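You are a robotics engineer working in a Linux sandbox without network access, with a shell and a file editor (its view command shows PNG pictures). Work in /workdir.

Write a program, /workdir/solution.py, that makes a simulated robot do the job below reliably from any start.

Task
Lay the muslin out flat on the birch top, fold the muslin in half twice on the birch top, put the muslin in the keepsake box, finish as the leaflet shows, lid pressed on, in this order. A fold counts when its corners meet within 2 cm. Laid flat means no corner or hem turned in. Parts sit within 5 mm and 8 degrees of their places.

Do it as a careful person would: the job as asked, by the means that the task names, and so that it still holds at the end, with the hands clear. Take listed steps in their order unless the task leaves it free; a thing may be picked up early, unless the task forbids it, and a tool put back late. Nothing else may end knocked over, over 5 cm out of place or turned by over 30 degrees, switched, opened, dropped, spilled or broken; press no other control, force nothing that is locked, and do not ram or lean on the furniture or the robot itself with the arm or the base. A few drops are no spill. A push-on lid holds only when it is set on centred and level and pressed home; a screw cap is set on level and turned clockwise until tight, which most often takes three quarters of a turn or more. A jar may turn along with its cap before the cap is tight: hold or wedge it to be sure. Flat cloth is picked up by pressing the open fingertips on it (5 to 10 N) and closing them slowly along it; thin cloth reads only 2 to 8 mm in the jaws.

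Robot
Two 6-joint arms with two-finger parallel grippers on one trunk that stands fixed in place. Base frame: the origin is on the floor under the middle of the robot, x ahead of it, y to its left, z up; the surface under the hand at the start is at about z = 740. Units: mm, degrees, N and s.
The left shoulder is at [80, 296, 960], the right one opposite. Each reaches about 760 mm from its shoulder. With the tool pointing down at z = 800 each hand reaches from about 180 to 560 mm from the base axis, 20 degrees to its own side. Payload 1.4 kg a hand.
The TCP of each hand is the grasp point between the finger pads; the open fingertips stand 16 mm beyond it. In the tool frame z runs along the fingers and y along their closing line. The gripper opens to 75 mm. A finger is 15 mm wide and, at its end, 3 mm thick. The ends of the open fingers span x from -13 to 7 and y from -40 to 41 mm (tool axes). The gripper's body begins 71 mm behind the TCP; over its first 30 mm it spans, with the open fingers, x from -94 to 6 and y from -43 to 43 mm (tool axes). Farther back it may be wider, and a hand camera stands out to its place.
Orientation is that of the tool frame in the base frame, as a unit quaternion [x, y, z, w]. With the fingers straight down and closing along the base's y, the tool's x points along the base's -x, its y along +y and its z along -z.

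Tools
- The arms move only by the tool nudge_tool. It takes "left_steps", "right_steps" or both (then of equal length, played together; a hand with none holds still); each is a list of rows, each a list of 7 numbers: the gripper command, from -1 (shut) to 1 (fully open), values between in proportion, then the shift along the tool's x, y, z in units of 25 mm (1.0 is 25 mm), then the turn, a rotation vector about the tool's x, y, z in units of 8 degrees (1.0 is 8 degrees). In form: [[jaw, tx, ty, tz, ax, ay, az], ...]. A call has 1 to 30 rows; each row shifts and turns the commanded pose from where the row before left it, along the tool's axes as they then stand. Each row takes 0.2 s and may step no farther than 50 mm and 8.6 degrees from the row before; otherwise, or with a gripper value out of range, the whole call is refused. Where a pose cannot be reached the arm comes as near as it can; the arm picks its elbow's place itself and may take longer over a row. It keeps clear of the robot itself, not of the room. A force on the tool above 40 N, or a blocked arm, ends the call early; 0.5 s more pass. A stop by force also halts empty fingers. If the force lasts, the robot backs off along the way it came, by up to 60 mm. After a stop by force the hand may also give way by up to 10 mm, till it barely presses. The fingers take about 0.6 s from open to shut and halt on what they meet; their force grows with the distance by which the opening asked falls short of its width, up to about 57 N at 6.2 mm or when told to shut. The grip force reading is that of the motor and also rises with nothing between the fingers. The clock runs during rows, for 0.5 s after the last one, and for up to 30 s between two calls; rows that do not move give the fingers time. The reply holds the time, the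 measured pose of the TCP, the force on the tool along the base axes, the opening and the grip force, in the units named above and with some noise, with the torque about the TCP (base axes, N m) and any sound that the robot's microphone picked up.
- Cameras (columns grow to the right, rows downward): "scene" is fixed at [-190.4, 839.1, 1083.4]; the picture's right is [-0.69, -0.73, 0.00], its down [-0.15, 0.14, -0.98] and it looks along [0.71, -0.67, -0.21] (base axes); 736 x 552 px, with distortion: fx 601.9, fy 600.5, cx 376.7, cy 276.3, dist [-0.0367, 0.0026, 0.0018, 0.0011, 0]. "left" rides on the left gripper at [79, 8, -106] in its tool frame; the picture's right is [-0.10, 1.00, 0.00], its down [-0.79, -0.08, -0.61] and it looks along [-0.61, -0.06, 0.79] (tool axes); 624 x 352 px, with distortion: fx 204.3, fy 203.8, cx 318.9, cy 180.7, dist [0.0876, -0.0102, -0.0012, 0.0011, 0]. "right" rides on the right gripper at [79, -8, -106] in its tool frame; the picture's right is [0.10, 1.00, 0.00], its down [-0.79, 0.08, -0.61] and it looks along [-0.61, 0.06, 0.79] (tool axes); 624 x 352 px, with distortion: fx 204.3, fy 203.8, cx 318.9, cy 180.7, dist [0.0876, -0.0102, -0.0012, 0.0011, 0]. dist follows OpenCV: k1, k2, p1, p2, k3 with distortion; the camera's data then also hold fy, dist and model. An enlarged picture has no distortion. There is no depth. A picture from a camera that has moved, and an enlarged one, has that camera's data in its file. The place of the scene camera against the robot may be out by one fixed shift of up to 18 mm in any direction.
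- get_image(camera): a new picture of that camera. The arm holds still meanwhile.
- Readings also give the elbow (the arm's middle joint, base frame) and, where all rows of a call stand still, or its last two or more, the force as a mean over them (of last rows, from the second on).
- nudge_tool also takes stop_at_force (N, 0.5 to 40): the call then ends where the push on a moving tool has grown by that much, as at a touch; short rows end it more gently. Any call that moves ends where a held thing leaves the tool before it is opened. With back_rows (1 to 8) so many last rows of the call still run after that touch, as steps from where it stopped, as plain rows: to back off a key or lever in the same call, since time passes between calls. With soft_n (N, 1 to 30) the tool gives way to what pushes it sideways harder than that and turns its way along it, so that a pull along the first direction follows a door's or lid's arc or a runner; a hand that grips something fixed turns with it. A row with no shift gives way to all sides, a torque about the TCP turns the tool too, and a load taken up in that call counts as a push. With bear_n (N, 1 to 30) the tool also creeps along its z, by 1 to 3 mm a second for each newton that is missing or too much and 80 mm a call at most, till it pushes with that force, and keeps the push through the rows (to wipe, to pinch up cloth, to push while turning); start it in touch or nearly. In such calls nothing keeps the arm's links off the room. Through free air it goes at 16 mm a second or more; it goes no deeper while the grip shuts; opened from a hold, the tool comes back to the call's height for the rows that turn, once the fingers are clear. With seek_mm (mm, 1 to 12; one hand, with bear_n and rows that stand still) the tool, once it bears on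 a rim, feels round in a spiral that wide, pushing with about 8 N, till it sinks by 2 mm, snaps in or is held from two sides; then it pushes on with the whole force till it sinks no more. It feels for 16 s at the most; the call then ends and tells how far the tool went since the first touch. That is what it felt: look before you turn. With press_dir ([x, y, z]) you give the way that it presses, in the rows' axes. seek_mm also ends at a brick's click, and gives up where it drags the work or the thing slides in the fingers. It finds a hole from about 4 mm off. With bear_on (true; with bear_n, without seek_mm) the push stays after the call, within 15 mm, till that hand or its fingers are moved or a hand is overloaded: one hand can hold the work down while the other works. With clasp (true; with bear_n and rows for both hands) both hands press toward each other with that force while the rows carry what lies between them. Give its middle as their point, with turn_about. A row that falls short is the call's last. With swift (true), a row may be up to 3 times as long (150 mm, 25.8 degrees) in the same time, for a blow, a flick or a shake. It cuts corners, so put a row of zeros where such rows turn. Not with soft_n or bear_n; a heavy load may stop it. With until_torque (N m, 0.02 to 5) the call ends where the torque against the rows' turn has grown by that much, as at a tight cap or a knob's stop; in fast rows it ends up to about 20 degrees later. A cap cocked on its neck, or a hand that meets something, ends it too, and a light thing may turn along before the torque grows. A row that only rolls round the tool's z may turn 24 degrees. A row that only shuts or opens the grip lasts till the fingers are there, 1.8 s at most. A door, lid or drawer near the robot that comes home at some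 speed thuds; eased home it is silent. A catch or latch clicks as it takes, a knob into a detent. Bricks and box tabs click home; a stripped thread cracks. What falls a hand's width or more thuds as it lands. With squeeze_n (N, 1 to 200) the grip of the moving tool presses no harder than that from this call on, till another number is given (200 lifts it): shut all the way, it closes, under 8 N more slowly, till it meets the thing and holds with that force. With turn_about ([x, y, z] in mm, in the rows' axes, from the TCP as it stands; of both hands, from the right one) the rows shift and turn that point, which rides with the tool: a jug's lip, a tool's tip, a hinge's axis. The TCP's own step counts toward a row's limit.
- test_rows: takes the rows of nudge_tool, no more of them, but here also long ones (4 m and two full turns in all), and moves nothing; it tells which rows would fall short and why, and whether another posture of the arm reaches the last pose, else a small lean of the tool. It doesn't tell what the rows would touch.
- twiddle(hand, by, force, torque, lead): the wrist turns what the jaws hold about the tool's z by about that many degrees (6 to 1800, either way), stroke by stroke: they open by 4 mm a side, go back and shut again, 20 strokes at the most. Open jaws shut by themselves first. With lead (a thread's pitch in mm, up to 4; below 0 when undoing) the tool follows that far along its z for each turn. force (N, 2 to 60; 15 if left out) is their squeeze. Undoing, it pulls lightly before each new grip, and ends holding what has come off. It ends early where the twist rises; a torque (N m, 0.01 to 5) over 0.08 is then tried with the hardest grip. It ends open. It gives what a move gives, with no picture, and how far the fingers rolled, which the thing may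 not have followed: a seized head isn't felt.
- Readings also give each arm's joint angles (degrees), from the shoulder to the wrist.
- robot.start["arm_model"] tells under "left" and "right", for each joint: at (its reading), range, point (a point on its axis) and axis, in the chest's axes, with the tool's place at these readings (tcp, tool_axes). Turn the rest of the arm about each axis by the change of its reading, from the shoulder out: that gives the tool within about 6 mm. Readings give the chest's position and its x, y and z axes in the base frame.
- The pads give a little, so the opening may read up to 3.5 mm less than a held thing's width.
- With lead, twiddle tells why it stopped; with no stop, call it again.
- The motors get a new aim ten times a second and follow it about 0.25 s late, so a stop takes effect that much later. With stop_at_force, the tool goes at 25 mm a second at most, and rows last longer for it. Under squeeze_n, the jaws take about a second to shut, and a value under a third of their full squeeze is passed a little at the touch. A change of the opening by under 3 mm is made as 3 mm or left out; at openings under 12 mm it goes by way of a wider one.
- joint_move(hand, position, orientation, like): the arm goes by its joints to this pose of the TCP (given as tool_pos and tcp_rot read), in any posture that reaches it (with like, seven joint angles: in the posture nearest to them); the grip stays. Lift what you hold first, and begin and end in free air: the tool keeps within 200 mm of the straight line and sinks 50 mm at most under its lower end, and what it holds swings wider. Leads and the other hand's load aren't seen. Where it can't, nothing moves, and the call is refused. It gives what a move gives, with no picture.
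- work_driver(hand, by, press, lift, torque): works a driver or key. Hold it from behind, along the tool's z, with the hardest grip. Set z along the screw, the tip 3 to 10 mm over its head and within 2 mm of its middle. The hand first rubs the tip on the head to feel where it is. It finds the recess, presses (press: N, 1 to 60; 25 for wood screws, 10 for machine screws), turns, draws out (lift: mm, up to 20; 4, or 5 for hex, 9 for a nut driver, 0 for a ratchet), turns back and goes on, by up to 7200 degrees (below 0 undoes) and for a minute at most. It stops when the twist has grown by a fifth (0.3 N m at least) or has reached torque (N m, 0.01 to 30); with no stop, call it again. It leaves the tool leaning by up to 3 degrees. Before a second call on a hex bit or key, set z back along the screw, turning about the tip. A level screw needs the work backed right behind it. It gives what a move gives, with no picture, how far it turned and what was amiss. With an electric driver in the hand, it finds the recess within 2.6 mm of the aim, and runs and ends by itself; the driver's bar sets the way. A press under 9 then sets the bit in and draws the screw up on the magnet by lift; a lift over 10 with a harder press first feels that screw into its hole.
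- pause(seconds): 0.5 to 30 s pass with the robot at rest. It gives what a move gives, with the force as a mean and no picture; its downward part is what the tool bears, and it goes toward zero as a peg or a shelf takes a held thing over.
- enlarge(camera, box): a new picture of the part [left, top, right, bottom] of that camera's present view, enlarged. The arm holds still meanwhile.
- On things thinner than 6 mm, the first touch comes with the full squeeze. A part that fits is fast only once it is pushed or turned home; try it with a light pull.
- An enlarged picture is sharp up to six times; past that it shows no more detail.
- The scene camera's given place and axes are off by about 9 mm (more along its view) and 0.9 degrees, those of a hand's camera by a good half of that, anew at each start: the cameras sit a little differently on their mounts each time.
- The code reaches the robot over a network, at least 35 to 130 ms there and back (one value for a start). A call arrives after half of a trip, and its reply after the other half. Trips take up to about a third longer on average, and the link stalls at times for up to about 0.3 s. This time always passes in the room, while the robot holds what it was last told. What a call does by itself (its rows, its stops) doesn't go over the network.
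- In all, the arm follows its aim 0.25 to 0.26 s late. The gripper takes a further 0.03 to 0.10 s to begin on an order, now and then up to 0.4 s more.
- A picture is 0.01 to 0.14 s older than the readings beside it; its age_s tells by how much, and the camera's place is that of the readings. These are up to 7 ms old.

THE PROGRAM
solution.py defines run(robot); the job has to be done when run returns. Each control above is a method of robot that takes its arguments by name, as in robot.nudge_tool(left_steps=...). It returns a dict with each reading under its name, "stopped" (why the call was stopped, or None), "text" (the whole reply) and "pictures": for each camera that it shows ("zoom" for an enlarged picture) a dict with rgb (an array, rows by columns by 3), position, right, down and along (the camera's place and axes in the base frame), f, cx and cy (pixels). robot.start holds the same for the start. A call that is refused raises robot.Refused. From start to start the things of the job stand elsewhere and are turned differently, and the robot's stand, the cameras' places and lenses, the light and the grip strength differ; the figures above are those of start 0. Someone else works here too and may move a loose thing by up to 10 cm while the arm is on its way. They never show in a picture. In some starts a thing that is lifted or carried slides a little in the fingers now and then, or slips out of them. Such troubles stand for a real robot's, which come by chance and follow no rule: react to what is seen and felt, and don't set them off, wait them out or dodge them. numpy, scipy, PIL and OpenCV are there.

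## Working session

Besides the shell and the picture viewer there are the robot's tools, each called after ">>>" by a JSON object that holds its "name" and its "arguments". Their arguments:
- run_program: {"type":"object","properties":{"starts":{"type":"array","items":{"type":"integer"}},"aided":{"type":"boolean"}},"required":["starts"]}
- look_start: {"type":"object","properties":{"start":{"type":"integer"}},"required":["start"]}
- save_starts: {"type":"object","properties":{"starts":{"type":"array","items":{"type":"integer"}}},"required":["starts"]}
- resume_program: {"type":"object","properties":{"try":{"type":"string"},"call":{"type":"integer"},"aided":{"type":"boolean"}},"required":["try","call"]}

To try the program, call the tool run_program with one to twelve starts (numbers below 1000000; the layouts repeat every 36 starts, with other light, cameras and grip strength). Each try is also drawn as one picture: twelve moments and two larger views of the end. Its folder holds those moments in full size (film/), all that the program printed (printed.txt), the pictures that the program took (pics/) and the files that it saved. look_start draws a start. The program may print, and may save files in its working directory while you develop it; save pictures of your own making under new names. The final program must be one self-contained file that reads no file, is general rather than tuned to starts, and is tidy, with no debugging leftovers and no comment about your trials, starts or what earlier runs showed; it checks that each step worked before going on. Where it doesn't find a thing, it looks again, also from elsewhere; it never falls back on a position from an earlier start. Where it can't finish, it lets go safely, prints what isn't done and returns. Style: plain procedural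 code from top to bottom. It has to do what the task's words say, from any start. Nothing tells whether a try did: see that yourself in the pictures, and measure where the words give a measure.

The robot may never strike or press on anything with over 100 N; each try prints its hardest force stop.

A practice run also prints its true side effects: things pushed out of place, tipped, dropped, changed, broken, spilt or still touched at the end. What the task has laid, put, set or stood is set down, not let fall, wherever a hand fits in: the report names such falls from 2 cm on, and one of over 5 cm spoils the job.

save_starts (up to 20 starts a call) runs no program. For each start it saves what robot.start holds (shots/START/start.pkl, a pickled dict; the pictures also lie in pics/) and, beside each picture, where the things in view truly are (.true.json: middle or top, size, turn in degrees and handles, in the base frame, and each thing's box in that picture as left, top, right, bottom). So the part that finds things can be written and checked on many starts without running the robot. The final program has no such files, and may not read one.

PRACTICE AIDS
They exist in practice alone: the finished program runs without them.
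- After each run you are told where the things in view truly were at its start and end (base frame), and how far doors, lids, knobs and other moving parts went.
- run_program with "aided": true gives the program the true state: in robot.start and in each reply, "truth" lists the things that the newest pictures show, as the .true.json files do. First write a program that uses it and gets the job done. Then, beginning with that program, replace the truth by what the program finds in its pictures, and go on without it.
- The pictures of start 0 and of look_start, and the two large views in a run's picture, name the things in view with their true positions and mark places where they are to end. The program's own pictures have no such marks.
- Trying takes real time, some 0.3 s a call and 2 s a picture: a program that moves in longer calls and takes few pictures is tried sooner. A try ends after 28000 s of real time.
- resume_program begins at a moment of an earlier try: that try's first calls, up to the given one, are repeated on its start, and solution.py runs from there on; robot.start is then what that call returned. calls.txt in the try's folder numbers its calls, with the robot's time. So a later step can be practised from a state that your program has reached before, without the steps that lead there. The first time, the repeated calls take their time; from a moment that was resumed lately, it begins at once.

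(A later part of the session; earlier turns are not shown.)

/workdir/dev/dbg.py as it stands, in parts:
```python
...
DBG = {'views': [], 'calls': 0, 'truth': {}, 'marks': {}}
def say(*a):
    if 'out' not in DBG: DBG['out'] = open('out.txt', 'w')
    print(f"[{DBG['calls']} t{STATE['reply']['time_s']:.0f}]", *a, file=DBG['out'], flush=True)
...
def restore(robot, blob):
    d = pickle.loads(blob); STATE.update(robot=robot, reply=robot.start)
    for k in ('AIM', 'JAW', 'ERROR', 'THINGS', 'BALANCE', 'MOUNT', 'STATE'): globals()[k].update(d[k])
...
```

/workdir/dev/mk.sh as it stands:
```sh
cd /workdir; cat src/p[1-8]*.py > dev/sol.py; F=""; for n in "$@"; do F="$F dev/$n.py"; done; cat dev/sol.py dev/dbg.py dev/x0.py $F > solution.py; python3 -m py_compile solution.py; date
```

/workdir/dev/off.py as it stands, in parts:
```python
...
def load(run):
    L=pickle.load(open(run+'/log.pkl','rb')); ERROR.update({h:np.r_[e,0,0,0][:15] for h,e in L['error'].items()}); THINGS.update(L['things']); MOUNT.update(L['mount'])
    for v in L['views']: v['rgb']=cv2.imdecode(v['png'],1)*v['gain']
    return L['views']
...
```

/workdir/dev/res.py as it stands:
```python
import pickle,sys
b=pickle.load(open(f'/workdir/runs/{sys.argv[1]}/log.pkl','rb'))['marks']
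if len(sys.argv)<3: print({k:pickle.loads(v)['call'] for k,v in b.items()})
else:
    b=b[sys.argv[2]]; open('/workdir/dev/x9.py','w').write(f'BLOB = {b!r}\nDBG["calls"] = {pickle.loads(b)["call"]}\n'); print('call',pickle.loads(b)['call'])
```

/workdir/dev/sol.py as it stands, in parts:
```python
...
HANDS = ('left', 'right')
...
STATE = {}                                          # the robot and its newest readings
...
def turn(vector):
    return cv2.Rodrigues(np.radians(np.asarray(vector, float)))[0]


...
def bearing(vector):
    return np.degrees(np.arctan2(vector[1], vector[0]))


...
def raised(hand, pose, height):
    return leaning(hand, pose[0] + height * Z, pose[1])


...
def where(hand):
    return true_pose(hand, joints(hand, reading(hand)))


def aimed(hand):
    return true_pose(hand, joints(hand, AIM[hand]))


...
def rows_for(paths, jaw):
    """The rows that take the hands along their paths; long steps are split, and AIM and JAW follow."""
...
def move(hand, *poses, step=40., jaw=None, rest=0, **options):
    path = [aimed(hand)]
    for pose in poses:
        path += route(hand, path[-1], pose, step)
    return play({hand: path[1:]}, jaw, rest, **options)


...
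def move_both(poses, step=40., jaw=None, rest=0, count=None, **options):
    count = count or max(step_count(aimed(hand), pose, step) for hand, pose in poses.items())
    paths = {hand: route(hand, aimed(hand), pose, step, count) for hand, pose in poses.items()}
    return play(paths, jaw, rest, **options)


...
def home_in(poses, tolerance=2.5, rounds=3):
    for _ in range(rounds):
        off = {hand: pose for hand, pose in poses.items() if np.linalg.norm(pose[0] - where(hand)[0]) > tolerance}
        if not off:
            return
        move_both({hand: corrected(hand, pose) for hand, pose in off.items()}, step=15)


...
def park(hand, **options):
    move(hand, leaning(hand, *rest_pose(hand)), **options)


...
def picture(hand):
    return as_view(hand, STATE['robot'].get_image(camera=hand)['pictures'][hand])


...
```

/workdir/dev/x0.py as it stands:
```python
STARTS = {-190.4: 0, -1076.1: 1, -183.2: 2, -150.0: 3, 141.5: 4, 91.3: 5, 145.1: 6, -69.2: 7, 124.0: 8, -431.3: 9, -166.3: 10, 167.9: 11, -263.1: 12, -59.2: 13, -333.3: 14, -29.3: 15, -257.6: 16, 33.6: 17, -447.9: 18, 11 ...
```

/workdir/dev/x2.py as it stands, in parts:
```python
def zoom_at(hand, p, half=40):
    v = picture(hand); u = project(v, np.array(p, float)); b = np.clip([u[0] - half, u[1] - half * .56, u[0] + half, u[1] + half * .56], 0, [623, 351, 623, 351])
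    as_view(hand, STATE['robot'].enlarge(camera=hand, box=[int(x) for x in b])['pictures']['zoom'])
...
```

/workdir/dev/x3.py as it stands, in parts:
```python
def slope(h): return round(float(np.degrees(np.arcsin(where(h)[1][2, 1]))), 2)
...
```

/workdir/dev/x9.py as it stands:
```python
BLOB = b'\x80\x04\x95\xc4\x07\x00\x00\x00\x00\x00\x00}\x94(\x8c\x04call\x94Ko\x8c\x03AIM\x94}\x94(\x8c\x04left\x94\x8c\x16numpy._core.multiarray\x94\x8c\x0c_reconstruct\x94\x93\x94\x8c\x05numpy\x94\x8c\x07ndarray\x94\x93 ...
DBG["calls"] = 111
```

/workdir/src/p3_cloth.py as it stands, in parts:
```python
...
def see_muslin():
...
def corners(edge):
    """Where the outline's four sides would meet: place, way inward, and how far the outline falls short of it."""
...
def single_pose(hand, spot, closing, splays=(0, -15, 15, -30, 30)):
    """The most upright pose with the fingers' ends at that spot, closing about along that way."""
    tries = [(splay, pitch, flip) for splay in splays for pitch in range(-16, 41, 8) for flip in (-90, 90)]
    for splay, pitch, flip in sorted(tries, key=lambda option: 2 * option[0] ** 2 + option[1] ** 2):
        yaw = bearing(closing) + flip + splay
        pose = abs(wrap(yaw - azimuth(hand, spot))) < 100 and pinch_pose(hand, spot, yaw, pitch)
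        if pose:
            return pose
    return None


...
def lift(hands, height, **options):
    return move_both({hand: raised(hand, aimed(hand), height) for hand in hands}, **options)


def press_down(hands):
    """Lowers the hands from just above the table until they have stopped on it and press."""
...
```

View /workdir/dev/a.png

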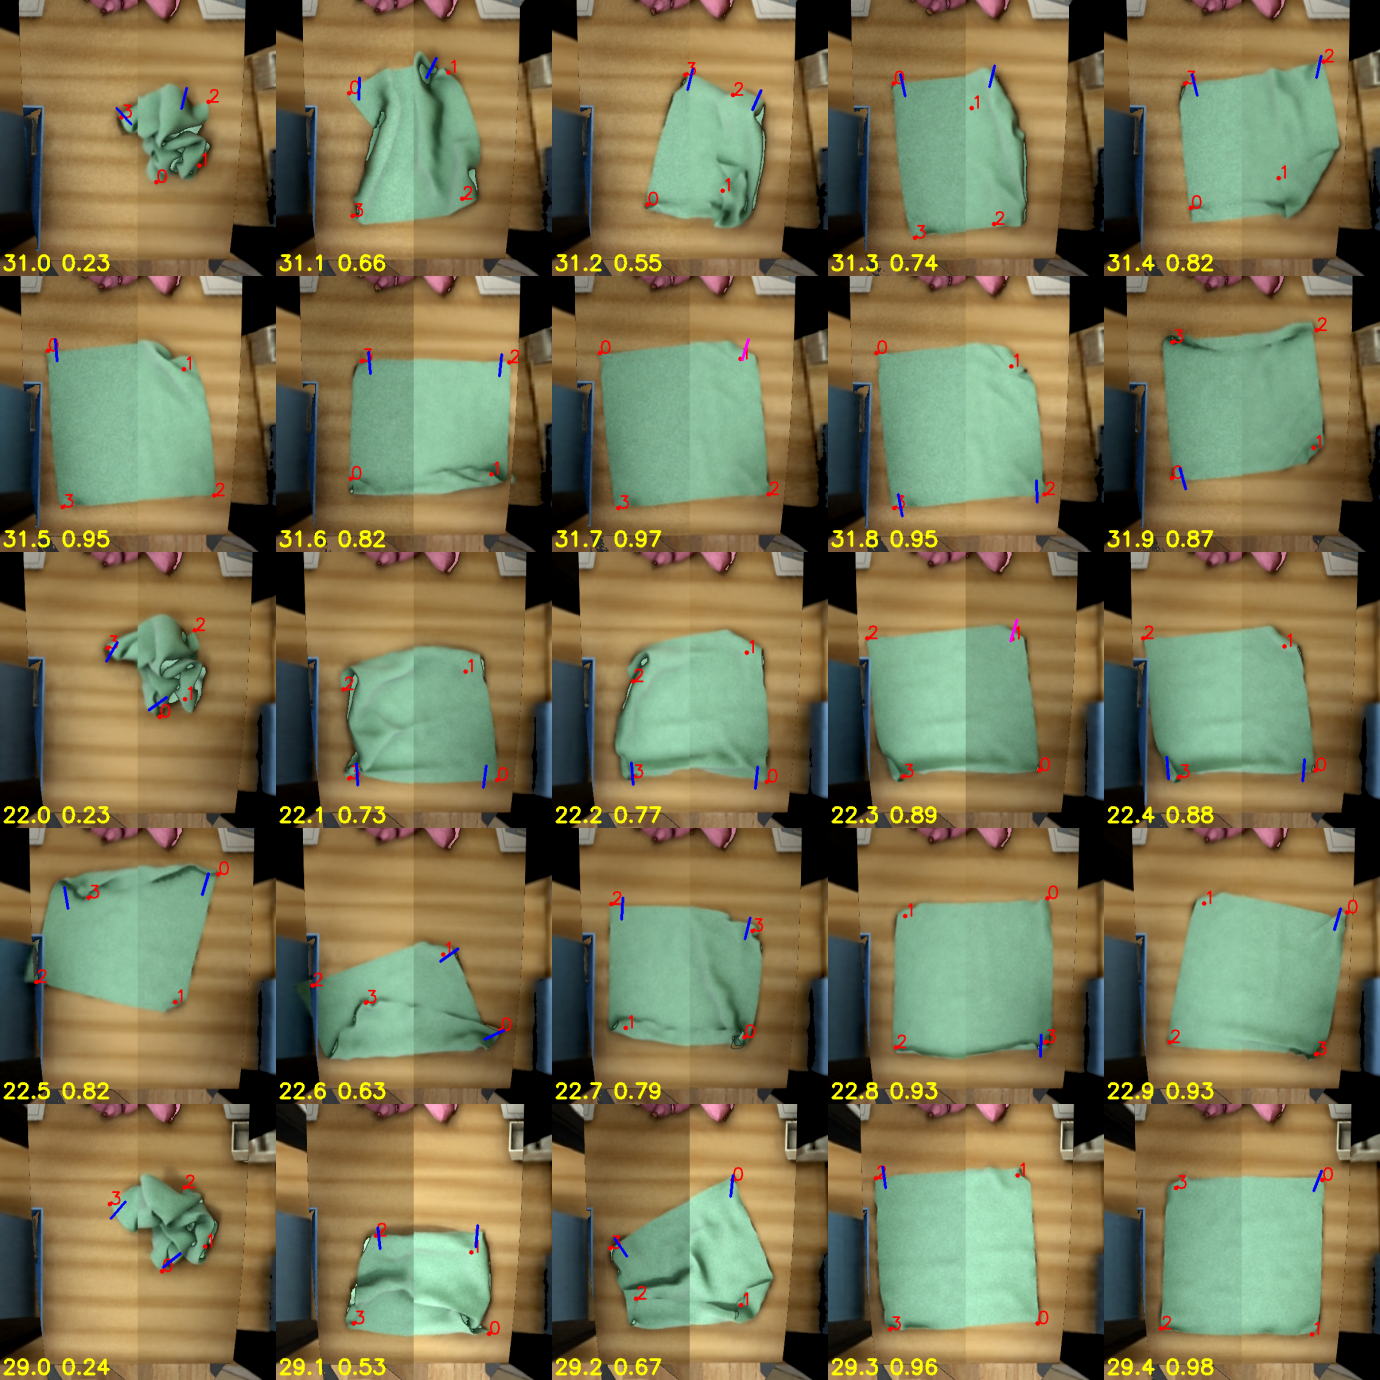

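```bash
cd /workdir
sed -i 's/azimuth(hand, spot))) < 100/azimuth(hand, spot))) < 112/' src/p3_cloth.py
cat > dev/x4.py <<'E'
def plough(edge, key, roll=1.5):
    point, inward, gap = corners(edge)[key]
    hand = key[1]; park(HANDS[hand == 'left'])
    pose = single_pose(hand, point + min(2 * gap + 16, 80) * inward, inward)
    if not pose: say('  no pose'); return
    out = -pose[1][:, 1] * np.sign(pose[1][:, 1] @ inward)
    pose = pose[0], turn(roll * np.cross(out, Z)) @ pose[1]
    near = {hand: (pose[0] + 14 * Z, pose[1])}
    move(hand, raised(hand, pose, 80), jaw=12); move_both(near, step=25); home_in(near, 2, 3); press_down([hand])
    position, rotation = aimed(hand); rows = []
    for width in np.linspace(12, 75, 8)[1:].tolist() + [75]:
        rows += rows_for({hand: [(position + (width - 12) / 2 * out, rotation)]}, width)[hand]
    STATE['reply'] = STATE['robot'].nudge_tool(**{hand + '_steps': rows})
    say('  plough', key, round(gap), 'yaw', round(bearing(-pose[1][:, 0])), 'out', round(bearing(out)), 'slope', slope(hand), where(hand)[0] - pose[0]); zoom_at(hand, point + gap * inward, 70)
    lift([hand], 100, step=25)
E
cat > dev/e25.py <<'E'
def main(robot):
    restore(robot, BLOB); picture('left'); views, edge = see_muslin()
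    for k in range(3):
        turned = [key for key, c in corners(edge).items() if c[2] > 8]
        if not turned: break
        for key in turned: plough(edge, key)
        views, edge = see_muslin()
E
python3 dev/res.py 039_start26 look3; bash dev/mk.sh x1 c4 x2 x3 x4 x9 e25; for s in 31 29 15 5 22; do python3 dev/res.py 039_start$s; done
```

```text
call 130
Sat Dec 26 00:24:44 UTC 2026
{'look0': 60, 'look1': 84, 'look2': 105, 'look3': 130, 'look4': 149, 'look5': 172, 'look6': 199, 'look7': 220, 'look8': 240, 'look9': 260}
{'look0': 58, 'look1': 85, 'look2': 105, 'look3': 124, 'look4': 160, 'look5': 189, 'look6': 208, 'look7': 230, 'flat': 230}
{'look0': 60, 'look1': 84, 'look2': 106, 'look3': 128, 'look4': 153, 'flat': 153}
{'look0': 60, 'look1': 84, 'look2': 105, 'look3': 126, 'look4': 148, 'look5': 168, 'look6': 189, 'look7': 211, 'look8': 233, 'flat': 233}
{'look0': 60, 'look1': 87, 'look2': 115, 'look3': 137, 'look4': 156, 'look5': 176, 'look6': 198, 'look7': 223, 'look8': 244, 'look9': 272}
```

```bash
cd /workdir && cat > dev/res.py <<'E'
import pickle,sys,re
# res.py RUN_startN [MARK] | res.py RUN_startN:MARK RUN_startN:MARK ...
M=lambda r:pickle.load(open(f'/workdir/runs/{r}/log.pkl','rb'))['marks']
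A=sys.argv[1:]
if len(A)==2 and ':' not in A[0]: A=[':'.join(A)]
if ':' not in A[0]: print({k:pickle.loads(v)['call'] for k,v in M(A[0]).items()}); sys.exit()
out={}
for a in A:
    r,m=a.split(':'); b=M(r)[m]; t=int(re.findall(r' t(\d+)\] MARK '+m+r'\n',open(f'/workdir/runs/{r}/out.txt').read())[-1])
    assert all(abs(t-u)>0 for u in out),'same time'; out[t]=b; print(a,'call',pickle.loads(b)['call'],'t',t)
open('/workdir/dev/x9.py','w').write(f'BLOB = {out!r}\n_restore = restore\ndef restore(robot, blobs):\n    b = blobs[min(blobs, key=lambda t: abs(t - robot.start["time_s"]))]; DBG["calls"] = pickle.loads(b)["call"]; _restore(robot, b)\n')
E
python3 dev/res.py 039_start26:look3 039_start29:look3 039_start15:look3 039_start31:look5; bash dev/mk.sh x1 c4 x2 x3 x4 x9 e25
```

```text
039_start26:look3 call 130 t 170
039_start29:look3 call 124 t 162
039_start15:look3 call 128 t 158
039_start31:look5 call 172 t 220
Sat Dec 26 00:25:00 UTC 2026
```

>>> {"name": "resume_program", "arguments": {"try": "039_start26", "call": 130, "aided": true}}

```text
start 26: the program ran to its end; ended at 237 s after 53 calls; force stops 0; side effects: none; picture: runs/040_start26/film.png
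truly, at the start (base frame, mm): muslin middle [486.0, 31.0, 763.0], its own corners [[399.0, 41.0, 744.0], [445.0, -4.0, 741.0], [539.0, -44.0, 748.0], [494.0, 129.0, 743.0]], 21% lying open; birch top top [536.0, -5.0, 740.0], turned -90.0 degrees; keepsake box inside top [375.0, 315.0, 744.0], turned -90.0 degrees; little tray middle [599.0, -212.0, 755.0], turned 87.0 degrees; tooth tin middle [599.0, -374.0, 757.0], turned -76.0 degrees; toy brick middle [502.0, -390.0, 758.0], turned -15.0 degrees; keepsake lid middle [388.0, -153.0, 769.0], turned 66.0 degrees; keepsake box middle [375.0, 315.0, 775.0], turned -90.0 degrees; lid board middle [433.0, -262.0, 743.0], turned -90.0 degrees; pink baby t-shirt middle [741.0, 88.0, 770.0], its own corners (two of the hem, then the upper outer ends) [[681.0, 52.0, 742.0], [722.0, 73.0, 741.0], [817.0, 38.0, 744.0], [698.0, 179.0, 741.0]], the middle of its top edge [816.0, 132.0, 749.0], 24% lying open
truly, at the end (base frame, mm): muslin middle [424.0, 90.0, 742.0], its own corners [[302.0, -52.0, 741.0], [518.0, -6.0, 741.0], [556.0, 229.0, 747.0], [286.0, 215.0, 749.0]], 92% lying open; birch top top [536.0, -5.0, 740.0], turned -90.0 degrees; keepsake box inside top [373.0, 374.0, 744.0], turned -90.0 degrees; little tray middle [599.0, -212.0, 755.0], turned 87.0 degrees; tooth tin middle [599.0, -374.0, 757.0], turned -76.0 degrees; toy brick middle [502.0, -390.0, 758.0], turned -15.0 degrees; keepsake lid middle [311.0, -242.0, 769.0], turned 90.0 degrees; keepsake box middle [373.0, 374.0, 775.0], turned -90.0 degrees; lid board middle [433.0, -262.0, 743.0], turned -90.0 degrees
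```

>>> {"name": "resume_program", "arguments": {"try": "039_start29", "call": 124, "aided": true}}

```text
start 29: the program ran to its end; ended at 275 s after 89 calls; force stops 0; side effects: none; picture: runs/041_start29/film.png
truly, at the start (base frame, mm): muslin middle [473.0, 27.0, 759.0], its own corners [[389.0, 49.0, 745.0], [432.0, -26.0, 741.0], [535.0, 10.0, 741.0], [506.0, 140.0, 741.0]], 24% lying open; birch top top [536.0, -5.0, 740.0], turned -90.0 degrees; keepsake box inside top [375.0, 315.0, 744.0], turned -90.0 degrees; little tray middle [608.0, -179.0, 755.0], turned -89.0 degrees; tooth tin middle [568.0, -394.0, 758.0], turned -88.0 degrees; toy brick middle [510.0, -414.0, 758.0], turned 73.0 degrees; keepsake lid middle [430.0, -158.0, 769.0], turned 174.0 degrees; keepsake box middle [375.0, 315.0, 775.0], turned -90.0 degrees; lid board middle [443.0, -288.0, 743.0], turned -88.0 degrees
truly, at the end (base frame, mm): muslin middle [430.0, 108.0, 742.0], its own corners [[304.0, -35.0, 747.0], [567.0, -3.0, 755.0], [548.0, 250.0, 742.0], [296.0, 230.0, 744.0]], 94% lying open; birch top top [536.0, -5.0, 740.0], turned -90.0 degrees; keepsake box inside top [371.0, 386.0, 744.0], turned -93.0 degrees; little tray middle [608.0, -179.0, 755.0], turned -89.0 degrees; tooth tin middle [568.0, -394.0, 758.0], turned -88.0 degrees; toy brick middle [510.0, -414.0, 758.0], turned 73.0 degrees; keepsake lid middle [310.0, -242.0, 768.0], turned 180.0 degrees; keepsake box middle [371.0, 386.0, 775.0], turned -93.0 degrees; lid board middle [443.0, -288.0, 743.0], turned -88.0 degrees
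```

>>> {"name": "resume_program", "arguments": {"try": "039_start15", "call": 128, "aided": true}}

```text
start 15: the program ran to its end; ended at 160 s after 4 calls; force stops 0; side effects: none; picture: runs/042_start15/film.png
truly, at the start (base frame, mm): muslin middle [418.0, 49.0, 760.0], its own corners [[330.0, 61.0, 746.0], [362.0, 12.0, 741.0], [499.0, -8.0, 741.0], [436.0, 132.0, 741.0]], 24% lying open; birch top top [486.0, -5.0, 740.0], turned -90.0 degrees; keepsake box inside top [325.0, 315.0, 744.0], turned -90.0 degrees; little tray middle [532.0, -231.0, 756.0], turned 86.0 degrees; tooth tin middle [491.0, -408.0, 758.0], turned -28.0 degrees; toy brick middle [400.0, -401.0, 758.0], turned -76.0 degrees; keepsake lid middle [344.0, -251.0, 769.0], turned -87.0 degrees; room light switch middle [250.0, -483.0, 1150.0], slid to -0.0 (shut 0.0, open 4.0); keepsake box middle [325.0, 315.0, 775.0], turned -90.0 degrees; lid board middle [393.0, -274.0, 743.0], turned -87.0 degrees; pink baby t-shirt middle [691.0, 88.0, 770.0], its own corners (two of the hem, then the upper outer ends) [[631.0, 52.0, 742.0], [672.0, 73.0, 741.0], [767.0, 38.0, 744.0], [648.0, 179.0, 741.0]], the middle of its top edge [766.0, 132.0, 749.0], 24% lying open; leaflet middle [696.0, -280.0, 873.0], turned -91.0 degrees
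truly, at the end (base frame, mm): muslin middle [415.0, 92.0, 742.0], its own corners [[550.0, 234.0, 741.0], [276.0, 216.0, 748.0], [282.0, -46.0, 753.0], [545.0, -37.0, 756.0]], 97% lying open; birch top top [486.0, -5.0, 740.0], turned -90.0 degrees; keepsake box inside top [325.0, 375.0, 744.0], turned -90.0 degrees; little tray middle [532.0, -231.0, 756.0], turned 86.0 degrees; tooth tin middle [491.0, -408.0, 758.0], turned -28.0 degrees; toy brick middle [400.0, -401.0, 758.0], turned -76.0 degrees; keepsake lid middle [268.0, -244.0, 768.0], turned -90.0 degrees; keepsake box middle [325.0, 375.0, 775.0], turned -90.0 degrees; lid board middle [393.0, -274.0, 743.0], turned -87.0 degrees; pink baby t-shirt middle [691.0, 88.0, 770.0], its own corners (two of the hem, then the upper outer ends) [[631.0, 52.0, 742.0], [672.0, 73.0, 741.0], [767.0, 38.0, 744.0], [648.0, 179.0, 741.0]], the middle of its top edge [766.0, 132.0, 749.0], 24% lying open; leaflet middle [696.0, -280.0, 873.0], turned -91.0 degrees; leaflet middle [699.0, 470.0, 873.0], turned -90.0 degrees
truly, parts that move: room light switch slides from 0 (shut) to 4 (open) mm: -0 at the start, -0 to -0 on the way, -0 at the end; pink kit box lid turns from 90 (shut) to 0 (open) degrees: -0 at the start, -0 to -0 on the way, -0 at the end; pink kit box lid flap turns from 90 (shut) to 0 (open) degrees: 0 at the start, 0 to 0 on the way, 0 at the end
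```

```bash
cd /workdir; grep -h -E 'plough|!!|look|gaps|pose|Error|REFUS' runs/04[0-2]*/out.txt | grep -v MARK | cut -c1-160; cat dev/vm.py
```

```text
[134 t172] look 4 muslin (296,-50,1) (520,-2,5) (556,226,7) (294,218,16) 0.93 756.0 {}
[134 t172]    area 0.97 size [273.6 274.4] gaps [ 9.  5.  2. 34.] off [19.  4.  7. 55.]
[141 t184]   plough (-1, 'left') 9 yaw -134 out 136 slope 1.95 [-1.2  9.3  0.4]
[151 t199]   plough (1, 'right') 34 yaw 47 out -44 slope -0.5 [25.  -5.2  0.9]
[157 t204] look 5 muslin (301,-52,1) (520,-4,1) (556,228,7) (286,215,9) 0.92 753.0 {}
[157 t204]    area 0.95 size [274.6 271.6] gaps [ 5.  6.  5. 23.] off [ 9.  6.  7. 44.]
[164 t215]   plough (1, 'right') 23 yaw 49 out -42 slope -0.65 [26.2 -6.4  1.1]
[170 t220] look 6 muslin (302,-52,1) (521,-4,1) (556,228,7) (286,215,9) 0.93 753.0 {}
[170 t220]    area 0.95 size [275.5 271.1] gaps [ 6.  7.  5. 21.] off [ 9.  6.  7. 42.]
[177 t232]   plough (1, 'right') 21 yaw 49 out -42 slope -0.79 [29.6 -7.   1. ]
[183 t236] look 7 muslin (302,-52,1) (518,-6,1) (556,229,7) (286,215,9) 0.92 754.0 {}
[183 t236]    area 0.95 size [274.8 271.4] gaps [ 5.  6.  5. 22.] off [ 9.  6.  7. 44.]
[128 t163] look 4 muslin (298,-34,7) (556,1,12) (551,248,3) (288,223,17) 0.96 757.0 {}
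[128 t163]    area 0.99 size [275.3 274.6] gaps [12.  4.  7. 14.] off [21.  7.  7. 27.]
[135 t177]   plough (-1, 'left') 12 yaw 48 out 139 slope -3.0 [0.9 4.2 0.8]
[145 t190]   plough (1, 'right') 14 yaw 49 out -41 slope -1.1 [27.5 -5.9 -0.9]
[151 t195] look 5 muslin (302,-36,7) (565,-5,16) (550,249,3) (291,231,6) 0.95 756.0 {}
[151 t195]    area 0.97 size [274.  272.9] gaps [10.  4.  8.  8.] off [ 9.  7.  6. 18.]
[158 t207]   plough (-1, 'left') 10 yaw -131 out 139 slope 0.99 [-3.8 12.8 -0.6]
[168 t219]   plough (1, 'left') 8 yaw -41 out 49 slope 1.64 [19.4 18.9  0.6]
[180 t234]   plough (1, 'right') 8 yaw 50 out -41 slope -1.18 [28.5 -7.  -0.9]
[186 t239] look 6 muslin (301,-34,7) (566,-5,15) (547,249,1) (292,231,5) 0.95 755.0 {}
[186 t239]    area 0.97 size [272. 273.] gaps [10.  4.  8. 10.] off [ 8.  8.  7. 17.]
[195 t252]   plough (-1, 'left') 10 yaw -131 out 139 slope 3.28 [3.6 6.9 1.4]
[207 t269]   plough (1, 'right') 10 yaw 50 out -41 slope -1.2 [28.1 -5.7 -0.9]
[213 t274] look 7 muslin (304,-35,7) (567,-3,15) (548,250,2) (296,230,4) 0.94 755.0 {}
[213 t274]    area 0.96 size [271.2 272.7] gaps [10.  5.  8. 10.] off [ 9.  7.  6. 18.]
[132 t160] look 4 muslin (550,234,1) (276,216,8) (282,-46,13) (545,-37,16) 0.97 756.0 {}
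[132 t160]    area 0.99 size [276.5 275.3] gaps [6. 0. 2. 6.] off [12. 12.  3. 17.]
from off import *
# vm.py run,run N   zooms of these runs, and the last look
ims=[]
for r in sys.argv[1].split(','):
    V=load(glob.glob(f'../runs/{int(r):03d}_start*')[0]) if '_' not in r else load('../runs/'+r)
    ims+=[label(bgr(v)[:350],f"{r} {v['call']} {v['hand']}") for v in V if len(v['rgb'])==350 or not v['dist'].any()]
    O=[v for v in V if 'see_muslin' in v['tag']]
    if len(O)>2:
        m=O[-1]['truth']['muslin']; mid=np.array(m['centre']); im=np.clip((top(O[-2],mid,(349*.7,623*.7),746,.7).astype(float)-50)*1.4,0,255).astype(np.uint8)[:350,:624].copy()
        for j,c in enumerate(m['own_corners']): p=(int(312-(c[1]-mid[1])/.7),int(175-(c[0]-mid[0])/.7)); cv2.circle(im,p,3,(0,0,255),-1); cv2.putText(im,f'{j}/{c[2]-740:.0f}',p,0,.6,(0,0,255),2)
        ims.append(label(im,r))
N=int(sys.argv[2]); cv2.imwrite('a.png',mont([cv2.resize(i,(624,350)) for i in ims],N,1380//N))
```

```bash
cd /workdir/dev; grep -h -E 'look [34] |gaps' ../runs/039_start15/out.txt | cut -c1-150; python3 vm.py 40,41 3
```

```text
[128 t158] look 3 muslin (533,255,1) (272,217,11) (284,-42,12) (548,-14,15) 0.97 756.0 {}
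[128 t158]    area 0.99 size [276.6 274.5] gaps [17.  4.  1.  6.] off [20. 11.  5. 15.]
[153 t190] look 4 muslin (544,237,1) (275,219,8) (280,-41,12) (542,-32,16) 0.96 756.0 {}
[153 t190]    area 0.99 size [274.1 273.9] gaps [8. 9. 1. 6.] off [11. 12.  6. 17.]
```

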